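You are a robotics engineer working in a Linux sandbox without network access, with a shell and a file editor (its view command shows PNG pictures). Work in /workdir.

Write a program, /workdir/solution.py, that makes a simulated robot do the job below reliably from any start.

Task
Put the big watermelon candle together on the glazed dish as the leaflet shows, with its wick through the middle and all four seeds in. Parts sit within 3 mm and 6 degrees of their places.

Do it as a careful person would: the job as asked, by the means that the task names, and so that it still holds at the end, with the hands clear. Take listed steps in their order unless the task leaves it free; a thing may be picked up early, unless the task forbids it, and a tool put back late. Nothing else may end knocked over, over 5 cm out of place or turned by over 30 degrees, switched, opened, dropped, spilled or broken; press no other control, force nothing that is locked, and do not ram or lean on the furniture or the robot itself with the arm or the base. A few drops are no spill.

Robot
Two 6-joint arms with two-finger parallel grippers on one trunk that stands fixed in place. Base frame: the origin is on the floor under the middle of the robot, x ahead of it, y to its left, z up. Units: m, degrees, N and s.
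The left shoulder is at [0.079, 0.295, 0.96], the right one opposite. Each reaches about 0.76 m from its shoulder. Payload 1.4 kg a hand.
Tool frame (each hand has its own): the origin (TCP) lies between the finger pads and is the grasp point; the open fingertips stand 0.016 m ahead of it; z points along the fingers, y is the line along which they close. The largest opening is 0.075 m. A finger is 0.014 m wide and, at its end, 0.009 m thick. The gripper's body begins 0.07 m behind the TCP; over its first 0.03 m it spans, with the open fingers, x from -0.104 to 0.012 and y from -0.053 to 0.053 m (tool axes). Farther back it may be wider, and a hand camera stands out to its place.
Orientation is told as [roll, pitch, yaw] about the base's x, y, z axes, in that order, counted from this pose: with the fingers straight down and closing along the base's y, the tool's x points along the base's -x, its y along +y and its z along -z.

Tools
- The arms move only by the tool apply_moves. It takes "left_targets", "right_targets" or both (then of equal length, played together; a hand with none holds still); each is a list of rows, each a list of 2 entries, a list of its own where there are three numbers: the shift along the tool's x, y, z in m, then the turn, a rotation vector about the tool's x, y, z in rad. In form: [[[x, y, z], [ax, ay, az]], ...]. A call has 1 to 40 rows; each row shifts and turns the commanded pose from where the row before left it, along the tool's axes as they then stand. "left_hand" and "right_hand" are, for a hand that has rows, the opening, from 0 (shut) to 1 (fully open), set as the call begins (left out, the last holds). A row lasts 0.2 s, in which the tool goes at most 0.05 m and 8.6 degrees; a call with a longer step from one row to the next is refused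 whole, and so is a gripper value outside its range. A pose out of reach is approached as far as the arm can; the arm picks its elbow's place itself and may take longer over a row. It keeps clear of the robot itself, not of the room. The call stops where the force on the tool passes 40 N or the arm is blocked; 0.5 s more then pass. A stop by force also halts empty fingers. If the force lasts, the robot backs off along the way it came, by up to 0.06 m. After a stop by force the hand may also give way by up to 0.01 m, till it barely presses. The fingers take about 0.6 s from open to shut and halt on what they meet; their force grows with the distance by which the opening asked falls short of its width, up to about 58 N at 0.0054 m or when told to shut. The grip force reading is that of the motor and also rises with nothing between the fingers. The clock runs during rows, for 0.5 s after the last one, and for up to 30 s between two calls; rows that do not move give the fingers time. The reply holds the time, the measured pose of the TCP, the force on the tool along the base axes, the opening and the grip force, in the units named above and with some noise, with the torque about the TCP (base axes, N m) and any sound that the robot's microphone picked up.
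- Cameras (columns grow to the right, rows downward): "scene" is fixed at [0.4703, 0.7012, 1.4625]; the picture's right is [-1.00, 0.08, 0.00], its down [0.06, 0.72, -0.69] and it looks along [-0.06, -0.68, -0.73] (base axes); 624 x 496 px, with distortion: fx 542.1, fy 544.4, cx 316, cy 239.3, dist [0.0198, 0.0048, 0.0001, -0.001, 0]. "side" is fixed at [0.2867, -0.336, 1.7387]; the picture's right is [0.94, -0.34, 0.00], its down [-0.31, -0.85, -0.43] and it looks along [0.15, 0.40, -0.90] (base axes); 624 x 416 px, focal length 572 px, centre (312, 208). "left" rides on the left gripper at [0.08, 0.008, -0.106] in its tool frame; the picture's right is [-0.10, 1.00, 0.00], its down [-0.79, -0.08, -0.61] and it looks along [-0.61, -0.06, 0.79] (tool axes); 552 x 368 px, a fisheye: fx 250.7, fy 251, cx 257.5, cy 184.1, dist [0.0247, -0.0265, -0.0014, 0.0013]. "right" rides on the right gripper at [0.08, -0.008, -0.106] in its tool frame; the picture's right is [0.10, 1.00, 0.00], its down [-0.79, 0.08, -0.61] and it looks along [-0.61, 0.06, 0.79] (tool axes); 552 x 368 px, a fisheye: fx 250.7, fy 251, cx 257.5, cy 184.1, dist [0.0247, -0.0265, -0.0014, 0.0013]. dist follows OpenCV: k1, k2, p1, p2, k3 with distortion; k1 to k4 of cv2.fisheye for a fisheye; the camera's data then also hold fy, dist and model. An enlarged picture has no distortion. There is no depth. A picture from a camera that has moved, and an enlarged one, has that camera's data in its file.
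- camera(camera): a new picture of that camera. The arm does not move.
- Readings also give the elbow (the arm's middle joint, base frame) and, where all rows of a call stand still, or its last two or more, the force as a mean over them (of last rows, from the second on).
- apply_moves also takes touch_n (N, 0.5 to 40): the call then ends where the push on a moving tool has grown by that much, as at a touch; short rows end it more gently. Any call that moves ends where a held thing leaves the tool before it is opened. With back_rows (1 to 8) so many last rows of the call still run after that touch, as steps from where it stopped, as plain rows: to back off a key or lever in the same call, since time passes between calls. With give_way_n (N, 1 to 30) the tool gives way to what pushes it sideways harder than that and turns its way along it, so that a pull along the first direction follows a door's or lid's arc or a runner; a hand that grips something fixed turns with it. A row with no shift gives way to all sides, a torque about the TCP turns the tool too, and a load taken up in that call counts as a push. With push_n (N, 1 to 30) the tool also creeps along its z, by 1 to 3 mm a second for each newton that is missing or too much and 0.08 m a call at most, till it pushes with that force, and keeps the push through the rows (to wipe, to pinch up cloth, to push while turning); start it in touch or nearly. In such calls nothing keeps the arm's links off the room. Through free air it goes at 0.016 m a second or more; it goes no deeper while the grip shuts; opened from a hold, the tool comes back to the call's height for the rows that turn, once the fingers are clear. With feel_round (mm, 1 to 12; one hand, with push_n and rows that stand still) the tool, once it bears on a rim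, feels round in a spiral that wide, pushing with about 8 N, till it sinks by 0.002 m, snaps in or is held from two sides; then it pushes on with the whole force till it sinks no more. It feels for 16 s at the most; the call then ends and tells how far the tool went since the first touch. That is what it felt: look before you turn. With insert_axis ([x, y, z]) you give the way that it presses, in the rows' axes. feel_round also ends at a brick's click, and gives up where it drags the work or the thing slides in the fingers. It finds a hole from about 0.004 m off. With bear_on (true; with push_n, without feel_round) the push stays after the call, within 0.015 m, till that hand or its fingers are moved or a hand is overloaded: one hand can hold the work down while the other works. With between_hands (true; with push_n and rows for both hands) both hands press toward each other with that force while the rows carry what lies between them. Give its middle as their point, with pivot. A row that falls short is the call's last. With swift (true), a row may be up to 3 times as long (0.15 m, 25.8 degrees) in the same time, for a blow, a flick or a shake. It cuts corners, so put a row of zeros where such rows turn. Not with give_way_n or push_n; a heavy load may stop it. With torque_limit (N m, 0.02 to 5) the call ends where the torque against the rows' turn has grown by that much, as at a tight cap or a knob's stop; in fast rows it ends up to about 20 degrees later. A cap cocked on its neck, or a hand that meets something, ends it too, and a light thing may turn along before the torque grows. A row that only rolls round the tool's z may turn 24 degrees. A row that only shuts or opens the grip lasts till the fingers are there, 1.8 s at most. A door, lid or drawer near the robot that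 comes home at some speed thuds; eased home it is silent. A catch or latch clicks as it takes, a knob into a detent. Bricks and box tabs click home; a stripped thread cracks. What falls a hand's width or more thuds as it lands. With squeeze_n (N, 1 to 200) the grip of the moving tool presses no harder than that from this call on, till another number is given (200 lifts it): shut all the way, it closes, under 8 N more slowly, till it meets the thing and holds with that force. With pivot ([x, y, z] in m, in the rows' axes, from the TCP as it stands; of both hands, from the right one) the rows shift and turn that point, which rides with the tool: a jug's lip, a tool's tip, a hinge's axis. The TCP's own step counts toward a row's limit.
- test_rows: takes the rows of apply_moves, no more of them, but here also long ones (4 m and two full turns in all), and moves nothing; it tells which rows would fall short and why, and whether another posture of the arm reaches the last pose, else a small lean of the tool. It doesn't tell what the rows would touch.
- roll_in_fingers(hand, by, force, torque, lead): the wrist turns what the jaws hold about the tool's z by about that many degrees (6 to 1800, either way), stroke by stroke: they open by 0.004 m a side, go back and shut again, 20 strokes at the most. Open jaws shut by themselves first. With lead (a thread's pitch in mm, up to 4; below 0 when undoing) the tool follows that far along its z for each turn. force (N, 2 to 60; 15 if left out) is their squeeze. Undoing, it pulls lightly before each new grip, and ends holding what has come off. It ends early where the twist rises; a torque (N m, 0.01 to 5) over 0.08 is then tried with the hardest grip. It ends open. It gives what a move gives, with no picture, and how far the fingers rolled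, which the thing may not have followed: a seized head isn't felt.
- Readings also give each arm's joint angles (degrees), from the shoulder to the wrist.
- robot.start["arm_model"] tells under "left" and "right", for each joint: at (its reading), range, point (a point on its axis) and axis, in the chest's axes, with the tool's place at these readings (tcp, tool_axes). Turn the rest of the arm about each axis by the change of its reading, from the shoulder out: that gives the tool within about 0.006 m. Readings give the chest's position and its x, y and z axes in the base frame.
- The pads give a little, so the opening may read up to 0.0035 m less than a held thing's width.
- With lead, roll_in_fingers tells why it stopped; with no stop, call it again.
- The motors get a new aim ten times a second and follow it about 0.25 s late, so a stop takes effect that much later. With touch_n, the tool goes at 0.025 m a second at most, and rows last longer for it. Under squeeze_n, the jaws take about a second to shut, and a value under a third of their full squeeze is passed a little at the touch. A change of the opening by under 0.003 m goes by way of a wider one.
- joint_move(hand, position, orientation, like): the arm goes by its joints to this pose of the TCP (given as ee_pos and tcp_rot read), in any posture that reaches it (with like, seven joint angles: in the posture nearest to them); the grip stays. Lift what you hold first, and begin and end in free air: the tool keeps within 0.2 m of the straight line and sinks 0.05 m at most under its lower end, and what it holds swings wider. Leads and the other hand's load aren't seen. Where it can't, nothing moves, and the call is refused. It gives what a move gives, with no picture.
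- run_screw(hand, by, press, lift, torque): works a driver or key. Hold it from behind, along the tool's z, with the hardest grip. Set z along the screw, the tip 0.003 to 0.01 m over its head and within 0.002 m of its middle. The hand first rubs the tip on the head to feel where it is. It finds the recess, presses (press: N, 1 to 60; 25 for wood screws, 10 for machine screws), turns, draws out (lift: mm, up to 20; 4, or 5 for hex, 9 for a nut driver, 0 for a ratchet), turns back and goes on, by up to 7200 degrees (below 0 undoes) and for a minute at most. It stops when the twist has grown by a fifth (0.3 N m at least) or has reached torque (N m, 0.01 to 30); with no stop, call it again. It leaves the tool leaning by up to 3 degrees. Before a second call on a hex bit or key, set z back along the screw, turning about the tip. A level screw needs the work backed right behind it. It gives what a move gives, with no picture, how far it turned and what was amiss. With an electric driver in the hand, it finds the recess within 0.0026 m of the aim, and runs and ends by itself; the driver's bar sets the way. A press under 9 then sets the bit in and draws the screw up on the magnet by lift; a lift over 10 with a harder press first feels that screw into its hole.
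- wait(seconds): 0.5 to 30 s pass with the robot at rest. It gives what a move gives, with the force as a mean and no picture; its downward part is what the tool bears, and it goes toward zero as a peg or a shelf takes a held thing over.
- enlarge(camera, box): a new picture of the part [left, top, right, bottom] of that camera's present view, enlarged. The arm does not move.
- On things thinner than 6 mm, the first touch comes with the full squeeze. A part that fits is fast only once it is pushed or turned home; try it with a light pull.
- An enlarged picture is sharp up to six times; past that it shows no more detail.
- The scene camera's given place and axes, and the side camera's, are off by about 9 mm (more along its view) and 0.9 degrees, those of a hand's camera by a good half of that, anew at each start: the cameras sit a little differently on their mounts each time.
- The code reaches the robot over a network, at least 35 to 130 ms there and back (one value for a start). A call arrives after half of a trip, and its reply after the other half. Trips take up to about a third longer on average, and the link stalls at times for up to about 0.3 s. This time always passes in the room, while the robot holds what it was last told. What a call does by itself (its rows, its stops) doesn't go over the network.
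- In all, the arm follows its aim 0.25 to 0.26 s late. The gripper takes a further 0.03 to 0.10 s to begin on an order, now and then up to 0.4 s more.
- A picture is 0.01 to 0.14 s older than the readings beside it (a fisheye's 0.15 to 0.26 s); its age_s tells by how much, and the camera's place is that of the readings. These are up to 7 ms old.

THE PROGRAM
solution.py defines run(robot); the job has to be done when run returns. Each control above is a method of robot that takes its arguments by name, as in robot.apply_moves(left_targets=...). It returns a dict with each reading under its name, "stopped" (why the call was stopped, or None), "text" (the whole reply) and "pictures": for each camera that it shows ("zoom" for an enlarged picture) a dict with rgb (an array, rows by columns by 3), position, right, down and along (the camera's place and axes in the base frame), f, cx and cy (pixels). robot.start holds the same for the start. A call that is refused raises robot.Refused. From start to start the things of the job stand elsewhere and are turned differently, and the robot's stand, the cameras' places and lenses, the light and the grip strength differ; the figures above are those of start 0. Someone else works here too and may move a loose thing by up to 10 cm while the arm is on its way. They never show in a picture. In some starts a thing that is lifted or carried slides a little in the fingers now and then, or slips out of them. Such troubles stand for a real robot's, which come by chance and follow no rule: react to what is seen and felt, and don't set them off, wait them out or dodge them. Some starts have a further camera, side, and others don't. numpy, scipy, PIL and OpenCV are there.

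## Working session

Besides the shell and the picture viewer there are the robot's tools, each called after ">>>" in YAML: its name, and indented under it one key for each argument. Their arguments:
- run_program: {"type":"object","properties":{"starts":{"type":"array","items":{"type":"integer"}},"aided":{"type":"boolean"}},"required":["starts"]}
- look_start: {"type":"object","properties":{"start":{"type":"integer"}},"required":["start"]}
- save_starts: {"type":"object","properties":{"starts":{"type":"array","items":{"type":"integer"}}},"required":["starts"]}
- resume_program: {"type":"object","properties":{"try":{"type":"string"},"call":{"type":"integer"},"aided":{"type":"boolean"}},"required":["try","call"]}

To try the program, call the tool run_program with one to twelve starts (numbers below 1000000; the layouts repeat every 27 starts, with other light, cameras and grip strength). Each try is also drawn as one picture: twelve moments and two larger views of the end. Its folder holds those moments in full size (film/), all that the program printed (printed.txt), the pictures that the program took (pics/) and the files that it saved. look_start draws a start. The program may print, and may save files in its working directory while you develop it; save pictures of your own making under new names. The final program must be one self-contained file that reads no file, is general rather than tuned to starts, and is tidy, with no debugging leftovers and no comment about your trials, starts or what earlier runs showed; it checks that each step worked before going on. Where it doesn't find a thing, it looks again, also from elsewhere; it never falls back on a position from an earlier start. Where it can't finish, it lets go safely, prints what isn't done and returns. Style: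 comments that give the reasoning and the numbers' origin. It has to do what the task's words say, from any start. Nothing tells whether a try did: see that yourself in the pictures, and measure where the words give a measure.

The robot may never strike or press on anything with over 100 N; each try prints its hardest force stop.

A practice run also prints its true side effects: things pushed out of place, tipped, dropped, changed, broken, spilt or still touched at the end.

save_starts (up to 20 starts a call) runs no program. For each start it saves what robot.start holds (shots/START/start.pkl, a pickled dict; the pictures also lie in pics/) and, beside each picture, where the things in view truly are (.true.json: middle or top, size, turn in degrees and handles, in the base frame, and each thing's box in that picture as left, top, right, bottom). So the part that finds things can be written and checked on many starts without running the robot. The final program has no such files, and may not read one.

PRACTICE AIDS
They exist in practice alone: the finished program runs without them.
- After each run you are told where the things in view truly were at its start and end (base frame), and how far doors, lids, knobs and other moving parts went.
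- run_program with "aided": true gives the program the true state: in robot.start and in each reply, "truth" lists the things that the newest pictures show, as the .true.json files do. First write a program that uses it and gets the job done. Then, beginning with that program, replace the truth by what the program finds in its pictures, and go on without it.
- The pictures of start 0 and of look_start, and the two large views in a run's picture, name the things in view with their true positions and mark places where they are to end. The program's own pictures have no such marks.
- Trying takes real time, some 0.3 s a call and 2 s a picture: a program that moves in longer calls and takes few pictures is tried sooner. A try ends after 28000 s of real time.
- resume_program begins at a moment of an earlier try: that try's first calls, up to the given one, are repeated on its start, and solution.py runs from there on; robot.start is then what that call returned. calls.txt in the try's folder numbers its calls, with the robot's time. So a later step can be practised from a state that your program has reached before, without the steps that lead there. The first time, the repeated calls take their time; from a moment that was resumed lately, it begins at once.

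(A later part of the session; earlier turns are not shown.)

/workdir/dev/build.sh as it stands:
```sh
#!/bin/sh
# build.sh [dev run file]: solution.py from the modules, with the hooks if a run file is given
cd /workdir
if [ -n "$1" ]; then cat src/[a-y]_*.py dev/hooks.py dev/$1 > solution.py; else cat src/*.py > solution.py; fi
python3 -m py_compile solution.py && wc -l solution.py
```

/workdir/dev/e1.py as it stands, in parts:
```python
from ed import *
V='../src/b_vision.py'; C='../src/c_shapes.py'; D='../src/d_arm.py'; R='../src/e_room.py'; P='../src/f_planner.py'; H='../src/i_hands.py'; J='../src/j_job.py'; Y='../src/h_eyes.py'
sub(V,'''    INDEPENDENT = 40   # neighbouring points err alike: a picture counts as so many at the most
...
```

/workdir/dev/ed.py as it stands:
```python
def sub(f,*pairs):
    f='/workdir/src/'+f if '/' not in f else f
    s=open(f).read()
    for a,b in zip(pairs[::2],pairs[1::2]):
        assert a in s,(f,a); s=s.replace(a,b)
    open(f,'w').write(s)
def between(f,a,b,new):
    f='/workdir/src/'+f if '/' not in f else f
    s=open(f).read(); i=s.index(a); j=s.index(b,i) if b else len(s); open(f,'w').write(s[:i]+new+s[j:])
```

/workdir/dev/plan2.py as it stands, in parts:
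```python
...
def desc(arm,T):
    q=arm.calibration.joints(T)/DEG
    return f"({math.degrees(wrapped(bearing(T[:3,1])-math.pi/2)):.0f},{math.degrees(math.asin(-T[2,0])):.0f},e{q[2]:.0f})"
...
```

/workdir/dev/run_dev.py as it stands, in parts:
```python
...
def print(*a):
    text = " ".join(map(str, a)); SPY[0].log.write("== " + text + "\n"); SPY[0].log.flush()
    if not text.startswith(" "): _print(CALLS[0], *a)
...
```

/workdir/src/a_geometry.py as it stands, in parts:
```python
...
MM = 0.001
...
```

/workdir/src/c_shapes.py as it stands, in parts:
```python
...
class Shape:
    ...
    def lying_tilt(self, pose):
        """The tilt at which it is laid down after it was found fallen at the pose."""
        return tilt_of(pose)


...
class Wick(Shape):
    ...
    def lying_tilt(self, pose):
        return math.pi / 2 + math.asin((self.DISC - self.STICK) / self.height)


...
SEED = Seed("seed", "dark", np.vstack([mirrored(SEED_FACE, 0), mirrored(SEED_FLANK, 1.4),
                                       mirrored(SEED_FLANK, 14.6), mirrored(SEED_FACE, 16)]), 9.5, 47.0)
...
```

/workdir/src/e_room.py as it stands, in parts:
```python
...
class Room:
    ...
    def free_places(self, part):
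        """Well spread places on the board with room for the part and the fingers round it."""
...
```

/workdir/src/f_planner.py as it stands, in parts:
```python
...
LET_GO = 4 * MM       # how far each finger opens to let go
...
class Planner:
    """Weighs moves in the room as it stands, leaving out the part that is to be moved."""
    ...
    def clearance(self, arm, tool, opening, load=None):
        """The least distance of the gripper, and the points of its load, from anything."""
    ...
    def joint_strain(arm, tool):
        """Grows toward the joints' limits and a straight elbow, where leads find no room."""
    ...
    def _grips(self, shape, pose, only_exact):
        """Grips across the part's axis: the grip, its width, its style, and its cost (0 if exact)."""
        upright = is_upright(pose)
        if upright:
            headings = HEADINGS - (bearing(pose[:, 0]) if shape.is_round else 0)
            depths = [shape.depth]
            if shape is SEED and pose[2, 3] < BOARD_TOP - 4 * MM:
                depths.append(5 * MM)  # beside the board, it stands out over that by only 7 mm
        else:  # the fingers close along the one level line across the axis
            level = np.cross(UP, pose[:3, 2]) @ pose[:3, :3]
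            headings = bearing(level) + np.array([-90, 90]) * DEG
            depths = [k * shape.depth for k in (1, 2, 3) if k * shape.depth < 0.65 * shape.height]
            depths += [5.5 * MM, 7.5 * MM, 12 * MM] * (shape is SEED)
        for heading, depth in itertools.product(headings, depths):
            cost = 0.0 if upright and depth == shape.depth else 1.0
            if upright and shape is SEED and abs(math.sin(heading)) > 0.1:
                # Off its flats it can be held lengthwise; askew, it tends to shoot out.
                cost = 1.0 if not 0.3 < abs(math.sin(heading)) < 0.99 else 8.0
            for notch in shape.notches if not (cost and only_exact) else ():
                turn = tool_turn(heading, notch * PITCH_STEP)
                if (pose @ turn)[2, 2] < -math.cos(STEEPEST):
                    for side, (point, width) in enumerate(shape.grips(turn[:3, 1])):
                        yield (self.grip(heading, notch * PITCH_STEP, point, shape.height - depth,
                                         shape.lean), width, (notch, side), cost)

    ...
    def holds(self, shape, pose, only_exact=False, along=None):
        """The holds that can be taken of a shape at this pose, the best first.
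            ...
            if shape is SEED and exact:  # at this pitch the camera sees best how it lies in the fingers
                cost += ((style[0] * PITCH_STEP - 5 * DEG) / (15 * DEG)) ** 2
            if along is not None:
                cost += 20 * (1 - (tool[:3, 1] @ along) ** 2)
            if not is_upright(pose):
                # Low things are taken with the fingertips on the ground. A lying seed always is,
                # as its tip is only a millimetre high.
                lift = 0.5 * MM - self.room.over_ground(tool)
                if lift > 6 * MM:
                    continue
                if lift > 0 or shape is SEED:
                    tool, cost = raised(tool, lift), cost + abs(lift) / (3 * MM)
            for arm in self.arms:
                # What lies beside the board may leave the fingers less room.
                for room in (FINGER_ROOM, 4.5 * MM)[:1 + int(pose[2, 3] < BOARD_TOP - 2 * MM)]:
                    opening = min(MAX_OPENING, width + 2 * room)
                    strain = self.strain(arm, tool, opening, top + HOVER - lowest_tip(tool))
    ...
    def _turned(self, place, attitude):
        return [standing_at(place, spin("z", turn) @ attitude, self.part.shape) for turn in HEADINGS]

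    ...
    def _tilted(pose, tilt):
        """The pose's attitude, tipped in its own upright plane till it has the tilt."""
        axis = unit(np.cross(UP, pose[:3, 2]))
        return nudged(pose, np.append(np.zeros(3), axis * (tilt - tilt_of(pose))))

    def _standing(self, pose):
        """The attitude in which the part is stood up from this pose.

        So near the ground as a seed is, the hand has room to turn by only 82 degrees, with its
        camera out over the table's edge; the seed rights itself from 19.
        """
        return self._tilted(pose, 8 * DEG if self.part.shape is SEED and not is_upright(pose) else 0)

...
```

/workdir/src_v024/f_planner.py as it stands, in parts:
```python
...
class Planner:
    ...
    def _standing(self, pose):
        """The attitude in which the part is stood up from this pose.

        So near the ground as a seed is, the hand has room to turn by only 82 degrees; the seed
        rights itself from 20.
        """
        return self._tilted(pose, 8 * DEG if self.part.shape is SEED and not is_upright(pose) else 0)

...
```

```bash
cd /workdir/dev; sed -e 's/^    OUT.clear(); t0.*/    if k==1: break\n    continue/' plan3.py > q4.py; cat >> q4.py <<'E'
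P=Planner(room,j.arms,seed); pose=seed.pose
place=room.free_places(seed)[4]
lying=P._tilted(pose,SEED.lying_tilt(pose))
stop=P._turned(place,lying)[0]
for h in P.holds(SEED,stop):
    if h.style and h.style[0] in(-6,-7,9,10):
        ends=P._turned(place,P._standing(stop))
        print(h.arm.hand,h.style,f'{h.cost:.1f}',desc(h.arm,stop@h.grip), 'js',min(P.joint_strain(h.arm,e@h.grip) for e in ends), 'clear',max(P.clearance(h.arm,e@h.grip,h.width+2*LET_GO) if P.joint_strain(h.arm,e@h.grip)<99 else -1 for e in ends)/MM)
E
OMP_NUM_THREADS=1 python3 q4.py 1 3 | cut -c1-90
```

```text
left (-7, 0) 4.7 (18,37,e129) js 0.0 clear -10.028591663496337
right (-7, 0) 4.7 (18,37,e76) js 0.0 clear -10.028591663496337
left (-7, 0) 4.7 (18,37,e129) js 0.0 clear -6.067519388530888
right (-7, 0) 4.7 (18,37,e78) js 0.0 clear -6.067519388530888
left (-7, 0) 4.7 (18,37,e129) js 0.0 clear -8.048055526013613
right (-7, 0) 4.7 (18,37,e77) js 0.0 clear -8.048055526013613
left (-7, 0) 4.7 (18,37,e129) js 0.0 clear -12.504261835349798
right (-7, 0) 4.7 (18,37,e76) js 0.0 clear -12.504261835349798
```

```bash
cd /workdir/dev; cat > e_now.py <<'E'
from ed import *
sub('f_planner.py','if lift > 6 * MM:','if lift > 8 * MM:','[5.5 * MM, 7.5 * MM, 12 * MM] * (shape is SEED)','[7 * MM, 12 * MM] * (shape is SEED)',
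'''82 degrees, with its
        camera out over the table's edge; the seed rights itself from 19.''','''82 degrees; the seed
        rights itself from 19.''')
E
python3 e_now.py; export OMP_NUM_THREADS=1; (python3 plan3.py 1 7 > /tmp/a.txt 2>&1 &  python3 plan3.py 2 7 > /tmp/b.txt 2>&1; wait); cat /tmp/a.txt /tmp/b.txt | sed 's/,e[0-9]*//g'; python3 plan2.py 9 14 22 | sed 's/,e[0-9]*//g'; cd ..; sh dev/build.sh run_dev.py
```

```text
[0.54 0.03] [ 0.65 -0.2 ] 6s se r(-18,45)>(-93,-37)* se l(-23,22)>(-40,22)
[0.39 0.03] [ 0.47 -0.03] 9s se l(18,45)>(48,-37)* se l(-21,-0)>(-40,-0)
[ 0.54 -0.07] [ 0.6  -0.04] 6s se l(-61,45)>(44,-37)* se r(154,-7)>(140,-7)
[0.54 0.08] [ 0.61 -0.05] 6s se r(-16,37)>(134,-44)* se l(64,15)>(-40,15)
[0.48 0.13] [0.42 0.3 ] 8s se l(-79,45)>(71,-37)* se l(2,-0)>(-40,-0)
[0.43 0.08] [0.43 0.4 ] 7s se l(-13,45)>(-103,-37)* se l(-33,-0)>(-40,-0)
[ 0.54 -0.07] [ 0.54 -0.22] 7s se r(58,38)>(133,-44)* se r(23,-0)>(140,-0)
[0.54 0.03] [0.48 0.24] 7s se l(33,38)>(-162,-44)* se l(-92,22)>(-40,22)
[0.48 0.03] [0.51 0.18] 8s se l(-112,-8)>(-52,74)* se r(17,-7)>(140,-7)
[0.43 0.08] [0.37 0.18] 26s se l(60,0)>(-60,0)* se l(-97,45)>(68,-37)* se l(-2,-0)>(-40,-0)
[0.43 0.08] [0.48 0.03] 25s se l(0,7)>(-120,7)* se l(-71,45)>(64,-37)* se l(-6,-0)>(-40,-0)
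[0.54 0.03] [ 0.58 -0.04] 6s se r(68,45)>(-82,-37)* se l(-13,22)>(-40,22)
[0.48 0.13] [0.59 0.31] 7s se l(-65,45)>(85,-37)* se l(15,-0)>(-40,-0)
[0.39 0.13] [0.37 0.26] 9s se r(39,38)>(-96,-44)* se l(-27,22)>(-40,22)
9 26s ri l(30,0)>(30,0) pi l(0,-0)>(15,-0) wi l(0,44)>(-120,1)* wi l(60,44)>(90,-52)* wi l(0,-0)>(60,0) he r(0,-7)>(-75,-7) se r(27,7)>(41,7) se r(71,22)>(41,22) se r(72,-0)>(-49,-0) se l(-76,37)>(-121,37)* se l(44,15)>(-49,15)
14 8s ri l(0,0)>(0,0) pi l(0,-0)>(0,-0) wi l(75,-0)>(75,-0) he r(44,30)>(-76,-45)* he l(75,-8)>(30,-8) se l(31,-0)>(59,-0) se r(13,-0)>(149,-0) se r(-16,7)>(59,7) se r(3,-0)>(149,-0)
22 30s ri l(45,0)>(45,0) pi l(0,-0)>(60,-0) wi l(-15,45)>(-15,45) he r(15,30)>(15,30) se l(-63,15)>(-47,15) se r(-35,22)>(43,22) se r(71,30)>(43,30) se l(0,45)>(-60,45)* se r(120,45)>(-60,-37)* se l(-129,25)>(-47,22)
2673 solution.py
```

```bash
cd /workdir; ls; wc -l src/*.py; cat dev/build.sh; ls runs | tail -5
```

```text
__pycache__
dev
pics
runs
shots
solution.py
src
src_v024
src_v025b
start0
   175 src/a_geometry.py
   292 src/b_vision.py
   228 src/c_shapes.py
   321 src/d_arm.py
   152 src/e_room.py
   321 src/f_planner.py
   123 src/g_spot.py
   296 src/h_eyes.py
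   276 src/i_hands.py
   365 src/j_job.py
    15 src/z_run.py
  2564 total
#!/bin/sh
# build.sh [dev run file]: solution.py from the modules, with the hooks if a run file is given
cd /workdir
if [ -n "$1" ]; then cat src/[a-y]_*.py dev/hooks.py dev/$1 > solution.py; else cat src/*.py > solution.py; fi
python3 -m py_compile solution.py && wc -l solution.py
026_start0
026_start2
026_start22
026_start4
027_start2
```

```bash
cd /workdir; cat src/a_geometry.py src/b_vision.py
```

```text
import collections
import itertools
import math

import cv2
import numpy as np
from scipy.spatial.transform import Rotation

MM = 0.001
DEG = math.pi / 180
UP = np.array([0.0, 0.0, 1.0])


class Trouble(Exception):
    """A step did not work; the text tells what was seen or felt."""


class NotFound(Trouble):
    """A part has been looked for everywhere."""


# ---------------------------------------------------------------------------------------------
# Poses (4 x 4 matrices)
# ---------------------------------------------------------------------------------------------

def shift(x=0.0, y=0.0, z=0.0):
    pose = np.eye(4)
    pose[:3, 3] = x, y, z
    return pose


def spin(axis, angle):
    """A turn about the axis "x", "y" or "z"."""
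    i, j = {"x": (1, 2), "y": (2, 0), "z": (0, 1)}[axis]
    pose = np.eye(4)
    pose[i, i] = pose[j, j] = math.cos(angle)
    pose[j, i], pose[i, j] = math.sin(angle), -math.sin(angle)
    return pose


def offset(step):
    """The pose for six numbers: a shift and a rotation vector."""
    pose = shift(*step[:3])
    pose[:3, :3] = cv2.Rodrigues(np.array(step[3:6], float))[0]
    return pose


def inverse(pose):
    back = np.eye(4)
    back[:3, :3] = pose[:3, :3].T
    back[:3, 3] = -pose[:3, 3] @ pose[:3, :3]
    return back


def carry(pose, points):
    return np.asarray(points, float) @ pose[:3, :3].T + pose[:3, 3]


def nudged(pose, step):
    """The pose shifted, and turned about its own origin, along the outer axes."""
    moved = offset(step)
    moved[:3, :3] = moved[:3, :3] @ pose[:3, :3]
    moved[:3, 3] += pose[:3, 3]
    return moved


def gap(pose, goal):
    """The step with which nudged() takes the pose to the goal."""
    turn = Rotation.from_matrix(goal[:3, :3] @ pose[:3, :3].T).as_rotvec()
    return np.concatenate([goal[:3, 3] - pose[:3, 3], turn])


def raised(pose, height):
    return shift(z=height) @ pose


def spread_of(across, height, turn):
    """The sizes of a step's six numbers, from millimetres and degrees."""
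    return np.array([across * MM] * 2 + [height * MM] + [turn * DEG] * 3)


def tilt_of(pose):
    return math.acos(min(1.0, max(-1.0, pose[2, 2])))


def bearing(vector):
    return math.atan2(vector[1], vector[0])


def wrapped(angle, period=2 * math.pi):
    return (angle + period / 2) % period - period / 2


def length(vectors):
    return np.linalg.norm(vectors, axis=-1)


def unit(vectors):
    return vectors / (length(vectors)[..., None] + 1e-12)


def circle(radius, height, count=72):
    angle = np.linspace(0, 2 * math.pi, count, endpoint=False)
    return np.stack([radius * np.cos(angle), radius * np.sin(angle), np.full(count, height)], 1)


def box(xs, ys, zs):
    return np.array(list(itertools.product(xs, ys, zs)), float)


# ---------------------------------------------------------------------------------------------
# The arm's links, as robot.start["arm_model"] and the readings give them
# ---------------------------------------------------------------------------------------------

SIDE = {"left": 1.0, "right": -1.0}
SHOULDER_OUT, UPPER_ARM, FOREARM, WRIST = 0.02, 0.264, 0.25224, 0.074
ELBOW_KINK = 13.76 * DEG                        # the elbow's reading when the arm is straight
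TCP_FROM_WRIST = np.array([0.044, 0.0, 0.1663])  # in the tool's axes
FINGERS_DOWN = np.diag([-1.0, 1.0, -1.0, 1.0])
# Joints: azimuth, shoulder, elbow, wrist pitch, wrist roll, spin.
JOINT_LOW = np.array([-100, -88, 14, -88, -88, -118]) * DEG
JOINT_HIGH = np.array([100, 118, 175, 88, 88, 118]) * DEG
SHOULDER = np.eye(6)[1]
MAX_OPENING = 0.075


def arm_root(hand):
    return np.array([0.06, 0.3 * SIDE[hand], 0.96])


def tool_turn(heading, pitch):
    """The fingers close along a level line and point toward the heading by the pitch."""
    return spin("z", heading) @ spin("y", -pitch) @ FINGERS_DOWN


def tool_at(hand, q):
    """The tool's pose for the joint angles q."""
    forearm, wrist = q[1] + q[2] - ELBOW_KINK, q[1] + q[2] + q[3]
    out = (SHOULDER_OUT + UPPER_ARM * math.sin(q[1]) + FOREARM * math.sin(forearm)
           + WRIST * math.sin(wrist))
    up = UPPER_ARM * math.cos(q[1]) + FOREARM * math.cos(forearm) + WRIST * math.cos(wrist)
    pose = (spin("z", q[0]) @ spin("y", wrist - math.pi) @ spin("x", q[4]) @ spin("z", q[5])
            @ FINGERS_DOWN)
    pose[:3, 3] = (arm_root(hand) + [out * math.cos(q[0]), out * math.sin(q[0]), up]
                   + pose[:3, :3] @ TCP_FROM_WRIST)
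    return pose


def joints_for(hand, pose):
    """The joint angles (elbow up) for a pose of the tool, or None beyond the arm's length."""
    centre = pose[:3, 3] - pose[:3, :3] @ TCP_FROM_WRIST - arm_root(hand)
    azimuth = bearing(centre)
    turn = spin("z", -azimuth) @ pose @ FINGERS_DOWN
    wrist = math.atan2(turn[0, 2], turn[2, 2]) + math.pi
    out = math.hypot(centre[0], centre[1]) - SHOULDER_OUT - WRIST * math.sin(wrist)
    up = centre[2] - WRIST * math.cos(wrist)
    cosine = (out ** 2 + up ** 2 - UPPER_ARM ** 2 - FOREARM ** 2) / (2 * UPPER_ARM * FOREARM)
    if abs(cosine) > 1:
        return None
    bend = math.acos(cosine)
    shoulder = math.atan2(out, up) - math.atan2(FOREARM * math.sin(bend),
                                                UPPER_ARM + FOREARM * cosine)
    elbow = bend + ELBOW_KINK
    return np.array([azimuth, shoulder, elbow, wrist - shoulder - elbow,
                     -math.asin(min(1.0, max(-1.0, turn[1, 2]))),
                     math.atan2(turn[1, 0], turn[1, 1])])


def jacobian(pose_of, values, step=1e-5):
    """How pose_of(values) shifts and turns with each of the values."""
    pose = pose_of(values)
    return np.stack([gap(pose, pose_of(values + step * row)) for row in np.eye(len(values))],
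                    1) / step


# ---------------------------------------------------------------------------------------------
# Pictures
# ---------------------------------------------------------------------------------------------

def ramp(value, low, high):
    return np.clip((value - low) / (high - low), 0.0, 1.0)


def tone(colours, name):
    """How much colours look like a material, from 0 to 1.

    The colours are relative to the grey board's, which takes out the camera's cast and the
    light's strength. Hues are judged by ratios, so that shade does not change them. Each ramp
    lies between the material's value and that of the things it is seen against.
    """
    r, g, b = (colours[..., i] + 0.1 for i in range(3))  # the 0.1 calms the grain in dark pixels
    if name == "red":
        return ramp(r / g, 1.35, 1.9)
    if name == "green":
        return np.minimum(ramp(g / r, 1.04, 1.4), ramp(g / b, 0.92, 1.08))
    if name == "teal":
        return ramp(np.minimum(g, b) / r, 1.08, 1.5)
    if name == "wood":
        return ramp(r / b, 1.05, 1.55)
    if name == "grey":
        return 1 - ramp(r / b, 1.0, 1.55)
    if name == "lit red":
        return ramp(r, 0.5, 2.0)
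    if name == "pale":
        return ramp(np.log(g), -0.9, 0.9)
    if name == "steel":  # bright and a little blue
        return ramp(np.log(b) + 1.5 * np.clip(np.log(b / r), -0.05, 0.2), -0.9, 1.1)
    return 1 - ramp(np.maximum(np.maximum(r, g), b), 0.3, 1.2)  # dark


def camera_pose(data):
    """Where a picture's camera is read to be."""
    u, _, vt = np.linalg.svd(np.column_stack([data["right"], data["down"], data["along"]]))
    pose = shift(*data["position"])
    pose[:3, :3] = u @ vt
    return pose


def sample(image, pixels):
    """The image's values at pixel places (a pixel's middle lies at its index + 0.5)."""
    flat = np.clip(pixels.reshape(-1, 2), -9, 9999).astype(np.float32) - 0.5
    rows = np.resize(flat, (len(flat) // 1024 + 1, 1024, 2))  # remap takes no very long rows
    values = cv2.remap(image, rows, None, cv2.INTER_LINEAR, borderMode=cv2.BORDER_REPLICATE)
    return values.reshape(-1, *image.shape[2:])[:len(flat)].reshape(pixels.shape[:-1]
                                                                     + image.shape[2:])


class Picture:
    """A hand camera's picture, fisheye or enlarged, with the camera's pose."""

    def __init__(self, data, pose, grey):
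        self.colours = (data["rgb"] / grey).astype(np.float32)
        self.burnt = (data["rgb"][..., 1] > 245).astype(np.uint8)
        self.pose = pose
        self.focal = np.array([data["f"], data.get("fy", data["f"])], float)
        self.centre = np.array([data["cx"], data["cy"]], float)
        self.lens = np.array(data["dist"], float) if data.get("model") == "fisheye" else None
        self.size = np.array(self.colours.shape[1::-1])
        self.hidden = np.ones(self.colours.shape[:2], np.uint8)  # 1 where there is nothing to see
        self.hidden[2:-2, 2:-2] = 0
        if self.lens is not None:
            # The fisheye's picture ends in a black ring, some 63 degrees from its axis.
            v, u = np.indices(self.hidden.shape)
            self.hidden[np.hypot(u - self.centre[0], v - self.centre[1]) > 1.05 * data["f"]] = 1

    @property
    def eye(self):
        return self.pose[:3, 3]

    def _bent(self, angle):
        return angle * (1 + angle ** 2 * np.polyval(self.lens[::-1], angle ** 2))

    def pixels(self, points):
        local = (np.asarray(points, float) - self.eye) @ self.pose[:3, :3]
        if self.lens is None:
            scale = 1 / np.maximum(local[..., 2], 1e-4)
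        else:
            off_axis = length(local[..., :2]) + 1e-12
            angle = np.minimum(np.arctan2(off_axis, local[..., 2]), 1.5)
            scale = self._bent(angle) / off_axis
        return local[..., :2] * scale[..., None] * self.focal + self.centre

    def rays(self, pixels):
        flat = (np.asarray(pixels, float) - self.centre) / self.focal
        depth = np.ones(flat.shape[:-1])
        if self.lens is not None:
            angle = bent = length(flat) + 1e-12
            for _ in range(8):
                angle = angle * bent / self._bent(angle)
            depth = bent / np.tan(angle)
        return unit(np.concatenate([flat, depth[..., None]], -1)) @ self.pose[:3, :3].T

    def on_level(self, pixels, height):
        rays = self.rays(pixels)
        return self.eye + rays * ((height - self.eye[2]) / np.minimum(rays[..., 2], -0.02))[..., None]

    def scale_at(self, point):
        """Pixels per metre."""
        return self.focal[0] / length(point - self.eye)

    def sees(self, pixels):
        return sample(self.hidden, pixels) == 0

    def silhouette(self, points, margin=0):
        """A mask of the points' convex hull, grown by the margin in pixels."""
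        mask = np.zeros_like(self.hidden)
        corners = np.clip(self.pixels(points) - 0.5, -3000, 3000) * 8
        hull = cv2.convexHull(corners.astype(np.int32))
        cv2.fillConvexPoly(mask, hull, 1, cv2.LINE_8, 3)
        if margin >= 1:
            cv2.polylines(mask, [hull], True, 1, int(2 * margin), cv2.LINE_8, 3)
        return mask

    def without(self, solids, margin=1.0 * MM):
        """The same picture with convex solids blanked out, each with a margin around it."""
        rest = Picture.__new__(Picture)
        rest.__dict__.update(self.__dict__, hidden=self.hidden.copy())
        for points in solids:
            if ((points - self.eye) @ self.pose[:3, 2]).min() > 0.01 or self.lens is not None:
                rest.hidden |= self.silhouette(points, 1 + margin * self.scale_at(points.mean(0)))
        return rest


# ---------------------------------------------------------------------------------------------
# Fitting a model's edges to pictures
# ---------------------------------------------------------------------------------------------

class Edge:
    """Points along a model's edge; the material lies on the side away from 'outward'."""

    def __init__(self, corners, inside, material, spacing, closed=True):
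        corners = np.asarray(corners, float)
        if closed:
            corners = np.vstack([corners, corners[:1]])
        sides = np.diff(corners, axis=0)
        ends = np.cumsum(length(sides))
        places = np.arange(spacing / 2, ends[-1], spacing)
        side = np.searchsorted(ends, places)
        self.along = unit(sides)[side]
        self.points = corners[side + 1] - self.along * (ends[side] - places)[:, None]
        self.outward = unit(self.points - inside)
        self.material = material

    def only(self, keep):
        self.points, self.along, self.outward = (a[keep] for a in (self.points, self.along,
                                                                   self.outward))
        return self

    def moved(self, pose):
        self.points = carry(pose, self.points)
        self.along, self.outward = (way @ pose[:3, :3].T for way in (self.along, self.outward))
        return self

    def around_hollow(self):
        self.outward = -self.outward
        return self


def outline(points, eye, material, spacing):
    """The edge of a convex solid as seen from the eye."""
    middle = points.mean(0)
    ahead = unit(middle - eye)
    across = np.linalg.svd(ahead[None])[2][1:]
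    flat = (points - eye) @ across.T / ((points - eye) @ ahead)[:, None]
    hull = cv2.convexHull(flat.astype(np.float32), returnPoints=False)[:, 0]
    return Edge(points[hull], middle, material, spacing)


def find_edges(picture, pose, edge, reach):
    """Searches across a model's edge, within reach pixels, for the step out of its material.

    Gives the model's points in view, their normals in the picture, the pixels found and whether
    a step was there at all.
    """
    pixels = picture.pixels(carry(pose, edge.points))
    along, outward = (picture.pixels(carry(pose, edge.points + 1e-4 * way)) - pixels
                      for way in (edge.along, edge.outward))
    normals = unit(along)[:, ::-1] * [1, -1]
    normals *= np.sign(np.sum(normals * outward, 1))[:, None]
    stride = max(0.5, reach / 12)
    steps = np.arange(-math.ceil(reach / stride) - 2, math.ceil(reach / stride) + 3) * stride
    # Three parallel lines, averaged, take out most of the grain.
    lines = (pixels[:, None, None] + steps[:, None] * normals[:, None, None]
             + np.array([-1.2, 0, 1.2])[:, None, None] * unit(along)[:, None, None])
    free = picture.sees(lines[:, 1])
    keep = free[:, len(steps) // 2]
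    if not keep.any():
        return edge.points[keep], normals[keep], pixels[keep], keep[keep]
    profile = sample(picture.colours, lines[keep]).mean(1)
    free = free[keep]
    # The drop of the material's tone tells which step is meant. The plain change of colour,
    # which blur does not shift to either side, tells where exactly it lies.
    match = tone(profile, edge.material)
    drop = (match[:, :-4] - match[:, 4:]) * (free[:, :-4] & free[:, 4:])
    if edge.material == "pale":  # in shade a pale thing may be the darker side
        drop = np.maximum(drop, -0.5 * drop)
    change = length(profile[:, 3:-1] - profile[:, 1:-3]) + length(profile[:, 4:] - profile[:, :-4])
    middle = steps[2:-2]
    score = np.sqrt(np.maximum(drop, 0) * change) * (1 - 0.4 * (middle / reach) ** 2)
    rows = np.arange(len(score))
    best = np.clip(score.argmax(1), 2, len(middle) - 3)
    found = drop[rows, best] > 0.03
    best += np.stack([change[rows, best + k] for k in (-1, 0, 1)]).argmax(0) - 1
    before, at, after = (change[rows, best + k] for k in (-1, 0, 1))
    fine = np.clip((after - before) / np.maximum(4 * at - 2 * before - 2 * after, 1e-6), -1, 1)
    places = pixels[keep] + (middle[best] + fine * stride)[:, None] * normals[keep]
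    # Where both sides of an edge are burnt out to white, its absence says nothing.
    counts = found | (sample(picture.burnt, pixels[keep] + normals[keep]) == 0)
    return edge.points[keep][counts], normals[keep][counts], places[counts], found[counts]


class Fit:
    """Moves a model from a guessed pose till its edges lie on those in the pictures.

    edges(eye) gives the model's edges as seen from a point of its own frame. The spread (six
    standard deviations or a covariance, as for nudged) says how far the guess may be off, and
    the reach how far to search at first, in metres.
    """

    EDGE_ERROR = 0.35  # pixels: what is left of an edge's place after a good fit
    INDEPENDENT = 40   # neighbouring points err alike: a picture counts as so many at the most
    SIZE_ERROR = 0.15 * MM  # a model seems too large or small by so much, at its outline

    def __init__(self, pictures, edges, guess, spread, reach):
        spread = np.asarray(spread, float)
        prior = np.diag(spread ** -2.0) if spread.ndim == 1 else np.linalg.inv(spread)
        self.pose, self.information = guess, np.zeros((6, 6))
        self.support, self.seen = 0.0, 0
        self.covariance = np.linalg.inv(prior)
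        first = edges(carry(inverse(guess), pictures[0].eye))
        if not first:
            return
        scale = pictures[0].scale_at(carry(guess, first[0].points.mean(0)))
        least = max(2.5, 0.55 * MM * scale)  # the models are true to about a quarter of this
        reach = max(least, reach * scale)
        rounds = math.ceil(math.log(reach / least) / math.log(1.5)) + 1
        for pixels in list(np.geomspace(reach, least, rounds)) + [least]:
            matches = []
            for picture in pictures:
                eye = carry(inverse(self.pose), picture.eye)
                found = [find_edges(picture, self.pose, edge, pixels) for edge in edges(eye)]
                if found:
                    matches.append((picture, *(np.concatenate(a) for a in zip(*found))))
            self.seen = sum(len(match[1]) for match in matches)
            matches = [match for match in matches if len(match[1])]
            if self.seen < 6:
                self.support = 0.0
                return
            for softness in (0.6, 0.35, 0.24):
                self._step(matches, guess, prior, softness * pixels)
        self.covariance = np.linalg.inv(self.information + prior)

    def _step(self, matches, guess, prior, softness):
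        """One Gauss-Newton step; points farther off than the softness count less and less."""
        self.information, pull, agreeing = np.zeros((6, 6)), np.zeros(6), 0
        for picture, points, normals, places, found in matches:
            points = carry(self.pose, points)
            pixels = picture.pixels(points)
            misses = np.sum((places - pixels) * normals, 1)
            slopes = np.stack([np.sum((picture.pixels(points + 1e-5 * axis) - pixels) * normals, 1)
                               for axis in np.eye(3)], 1) / 1e-5
            spokes = points - points.mean(0)
            size = length(spokes).mean() + 1e-9
            growth = np.sum(slopes * spokes, 1) / size
            slopes = np.hstack([slopes, np.cross(points - self.pose[:3, 3], slopes)])
            weights = found / (1 + (misses / softness) ** 2)
            weights *= (min(1.0, self.INDEPENDENT / max(1, len(points)))
                        / (self.EDGE_ERROR * softness / 0.6) ** 2)
            # What a slightly wrong size explains as well is not put down to the distance.
            weighed = slopes.T * weights
            weighed -= (np.outer(weighed @ growth, growth * weights)
                        / (growth ** 2 @ weights + self.SIZE_ERROR ** -2))
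            self.information += weighed @ slopes
            pull += weighed @ misses
            # The big parts' edges are chamfered, and the light may pick out either side of that.
            chamfer = min(0.005 * size, 0.2 * MM) * picture.scale_at(points.mean(0))
            agreeing += np.sum(found & (np.abs(misses) < 2 * softness + chamfer))
        self.support = agreeing / self.seen
        step = np.linalg.solve(self.information + prior, pull + prior @ gap(self.pose, guess))
        self.pose = nudged(self.pose, step)


def support_of(fit):
    """The share of the model's points in view that lie on an edge of the picture."""
    return fit.support
```

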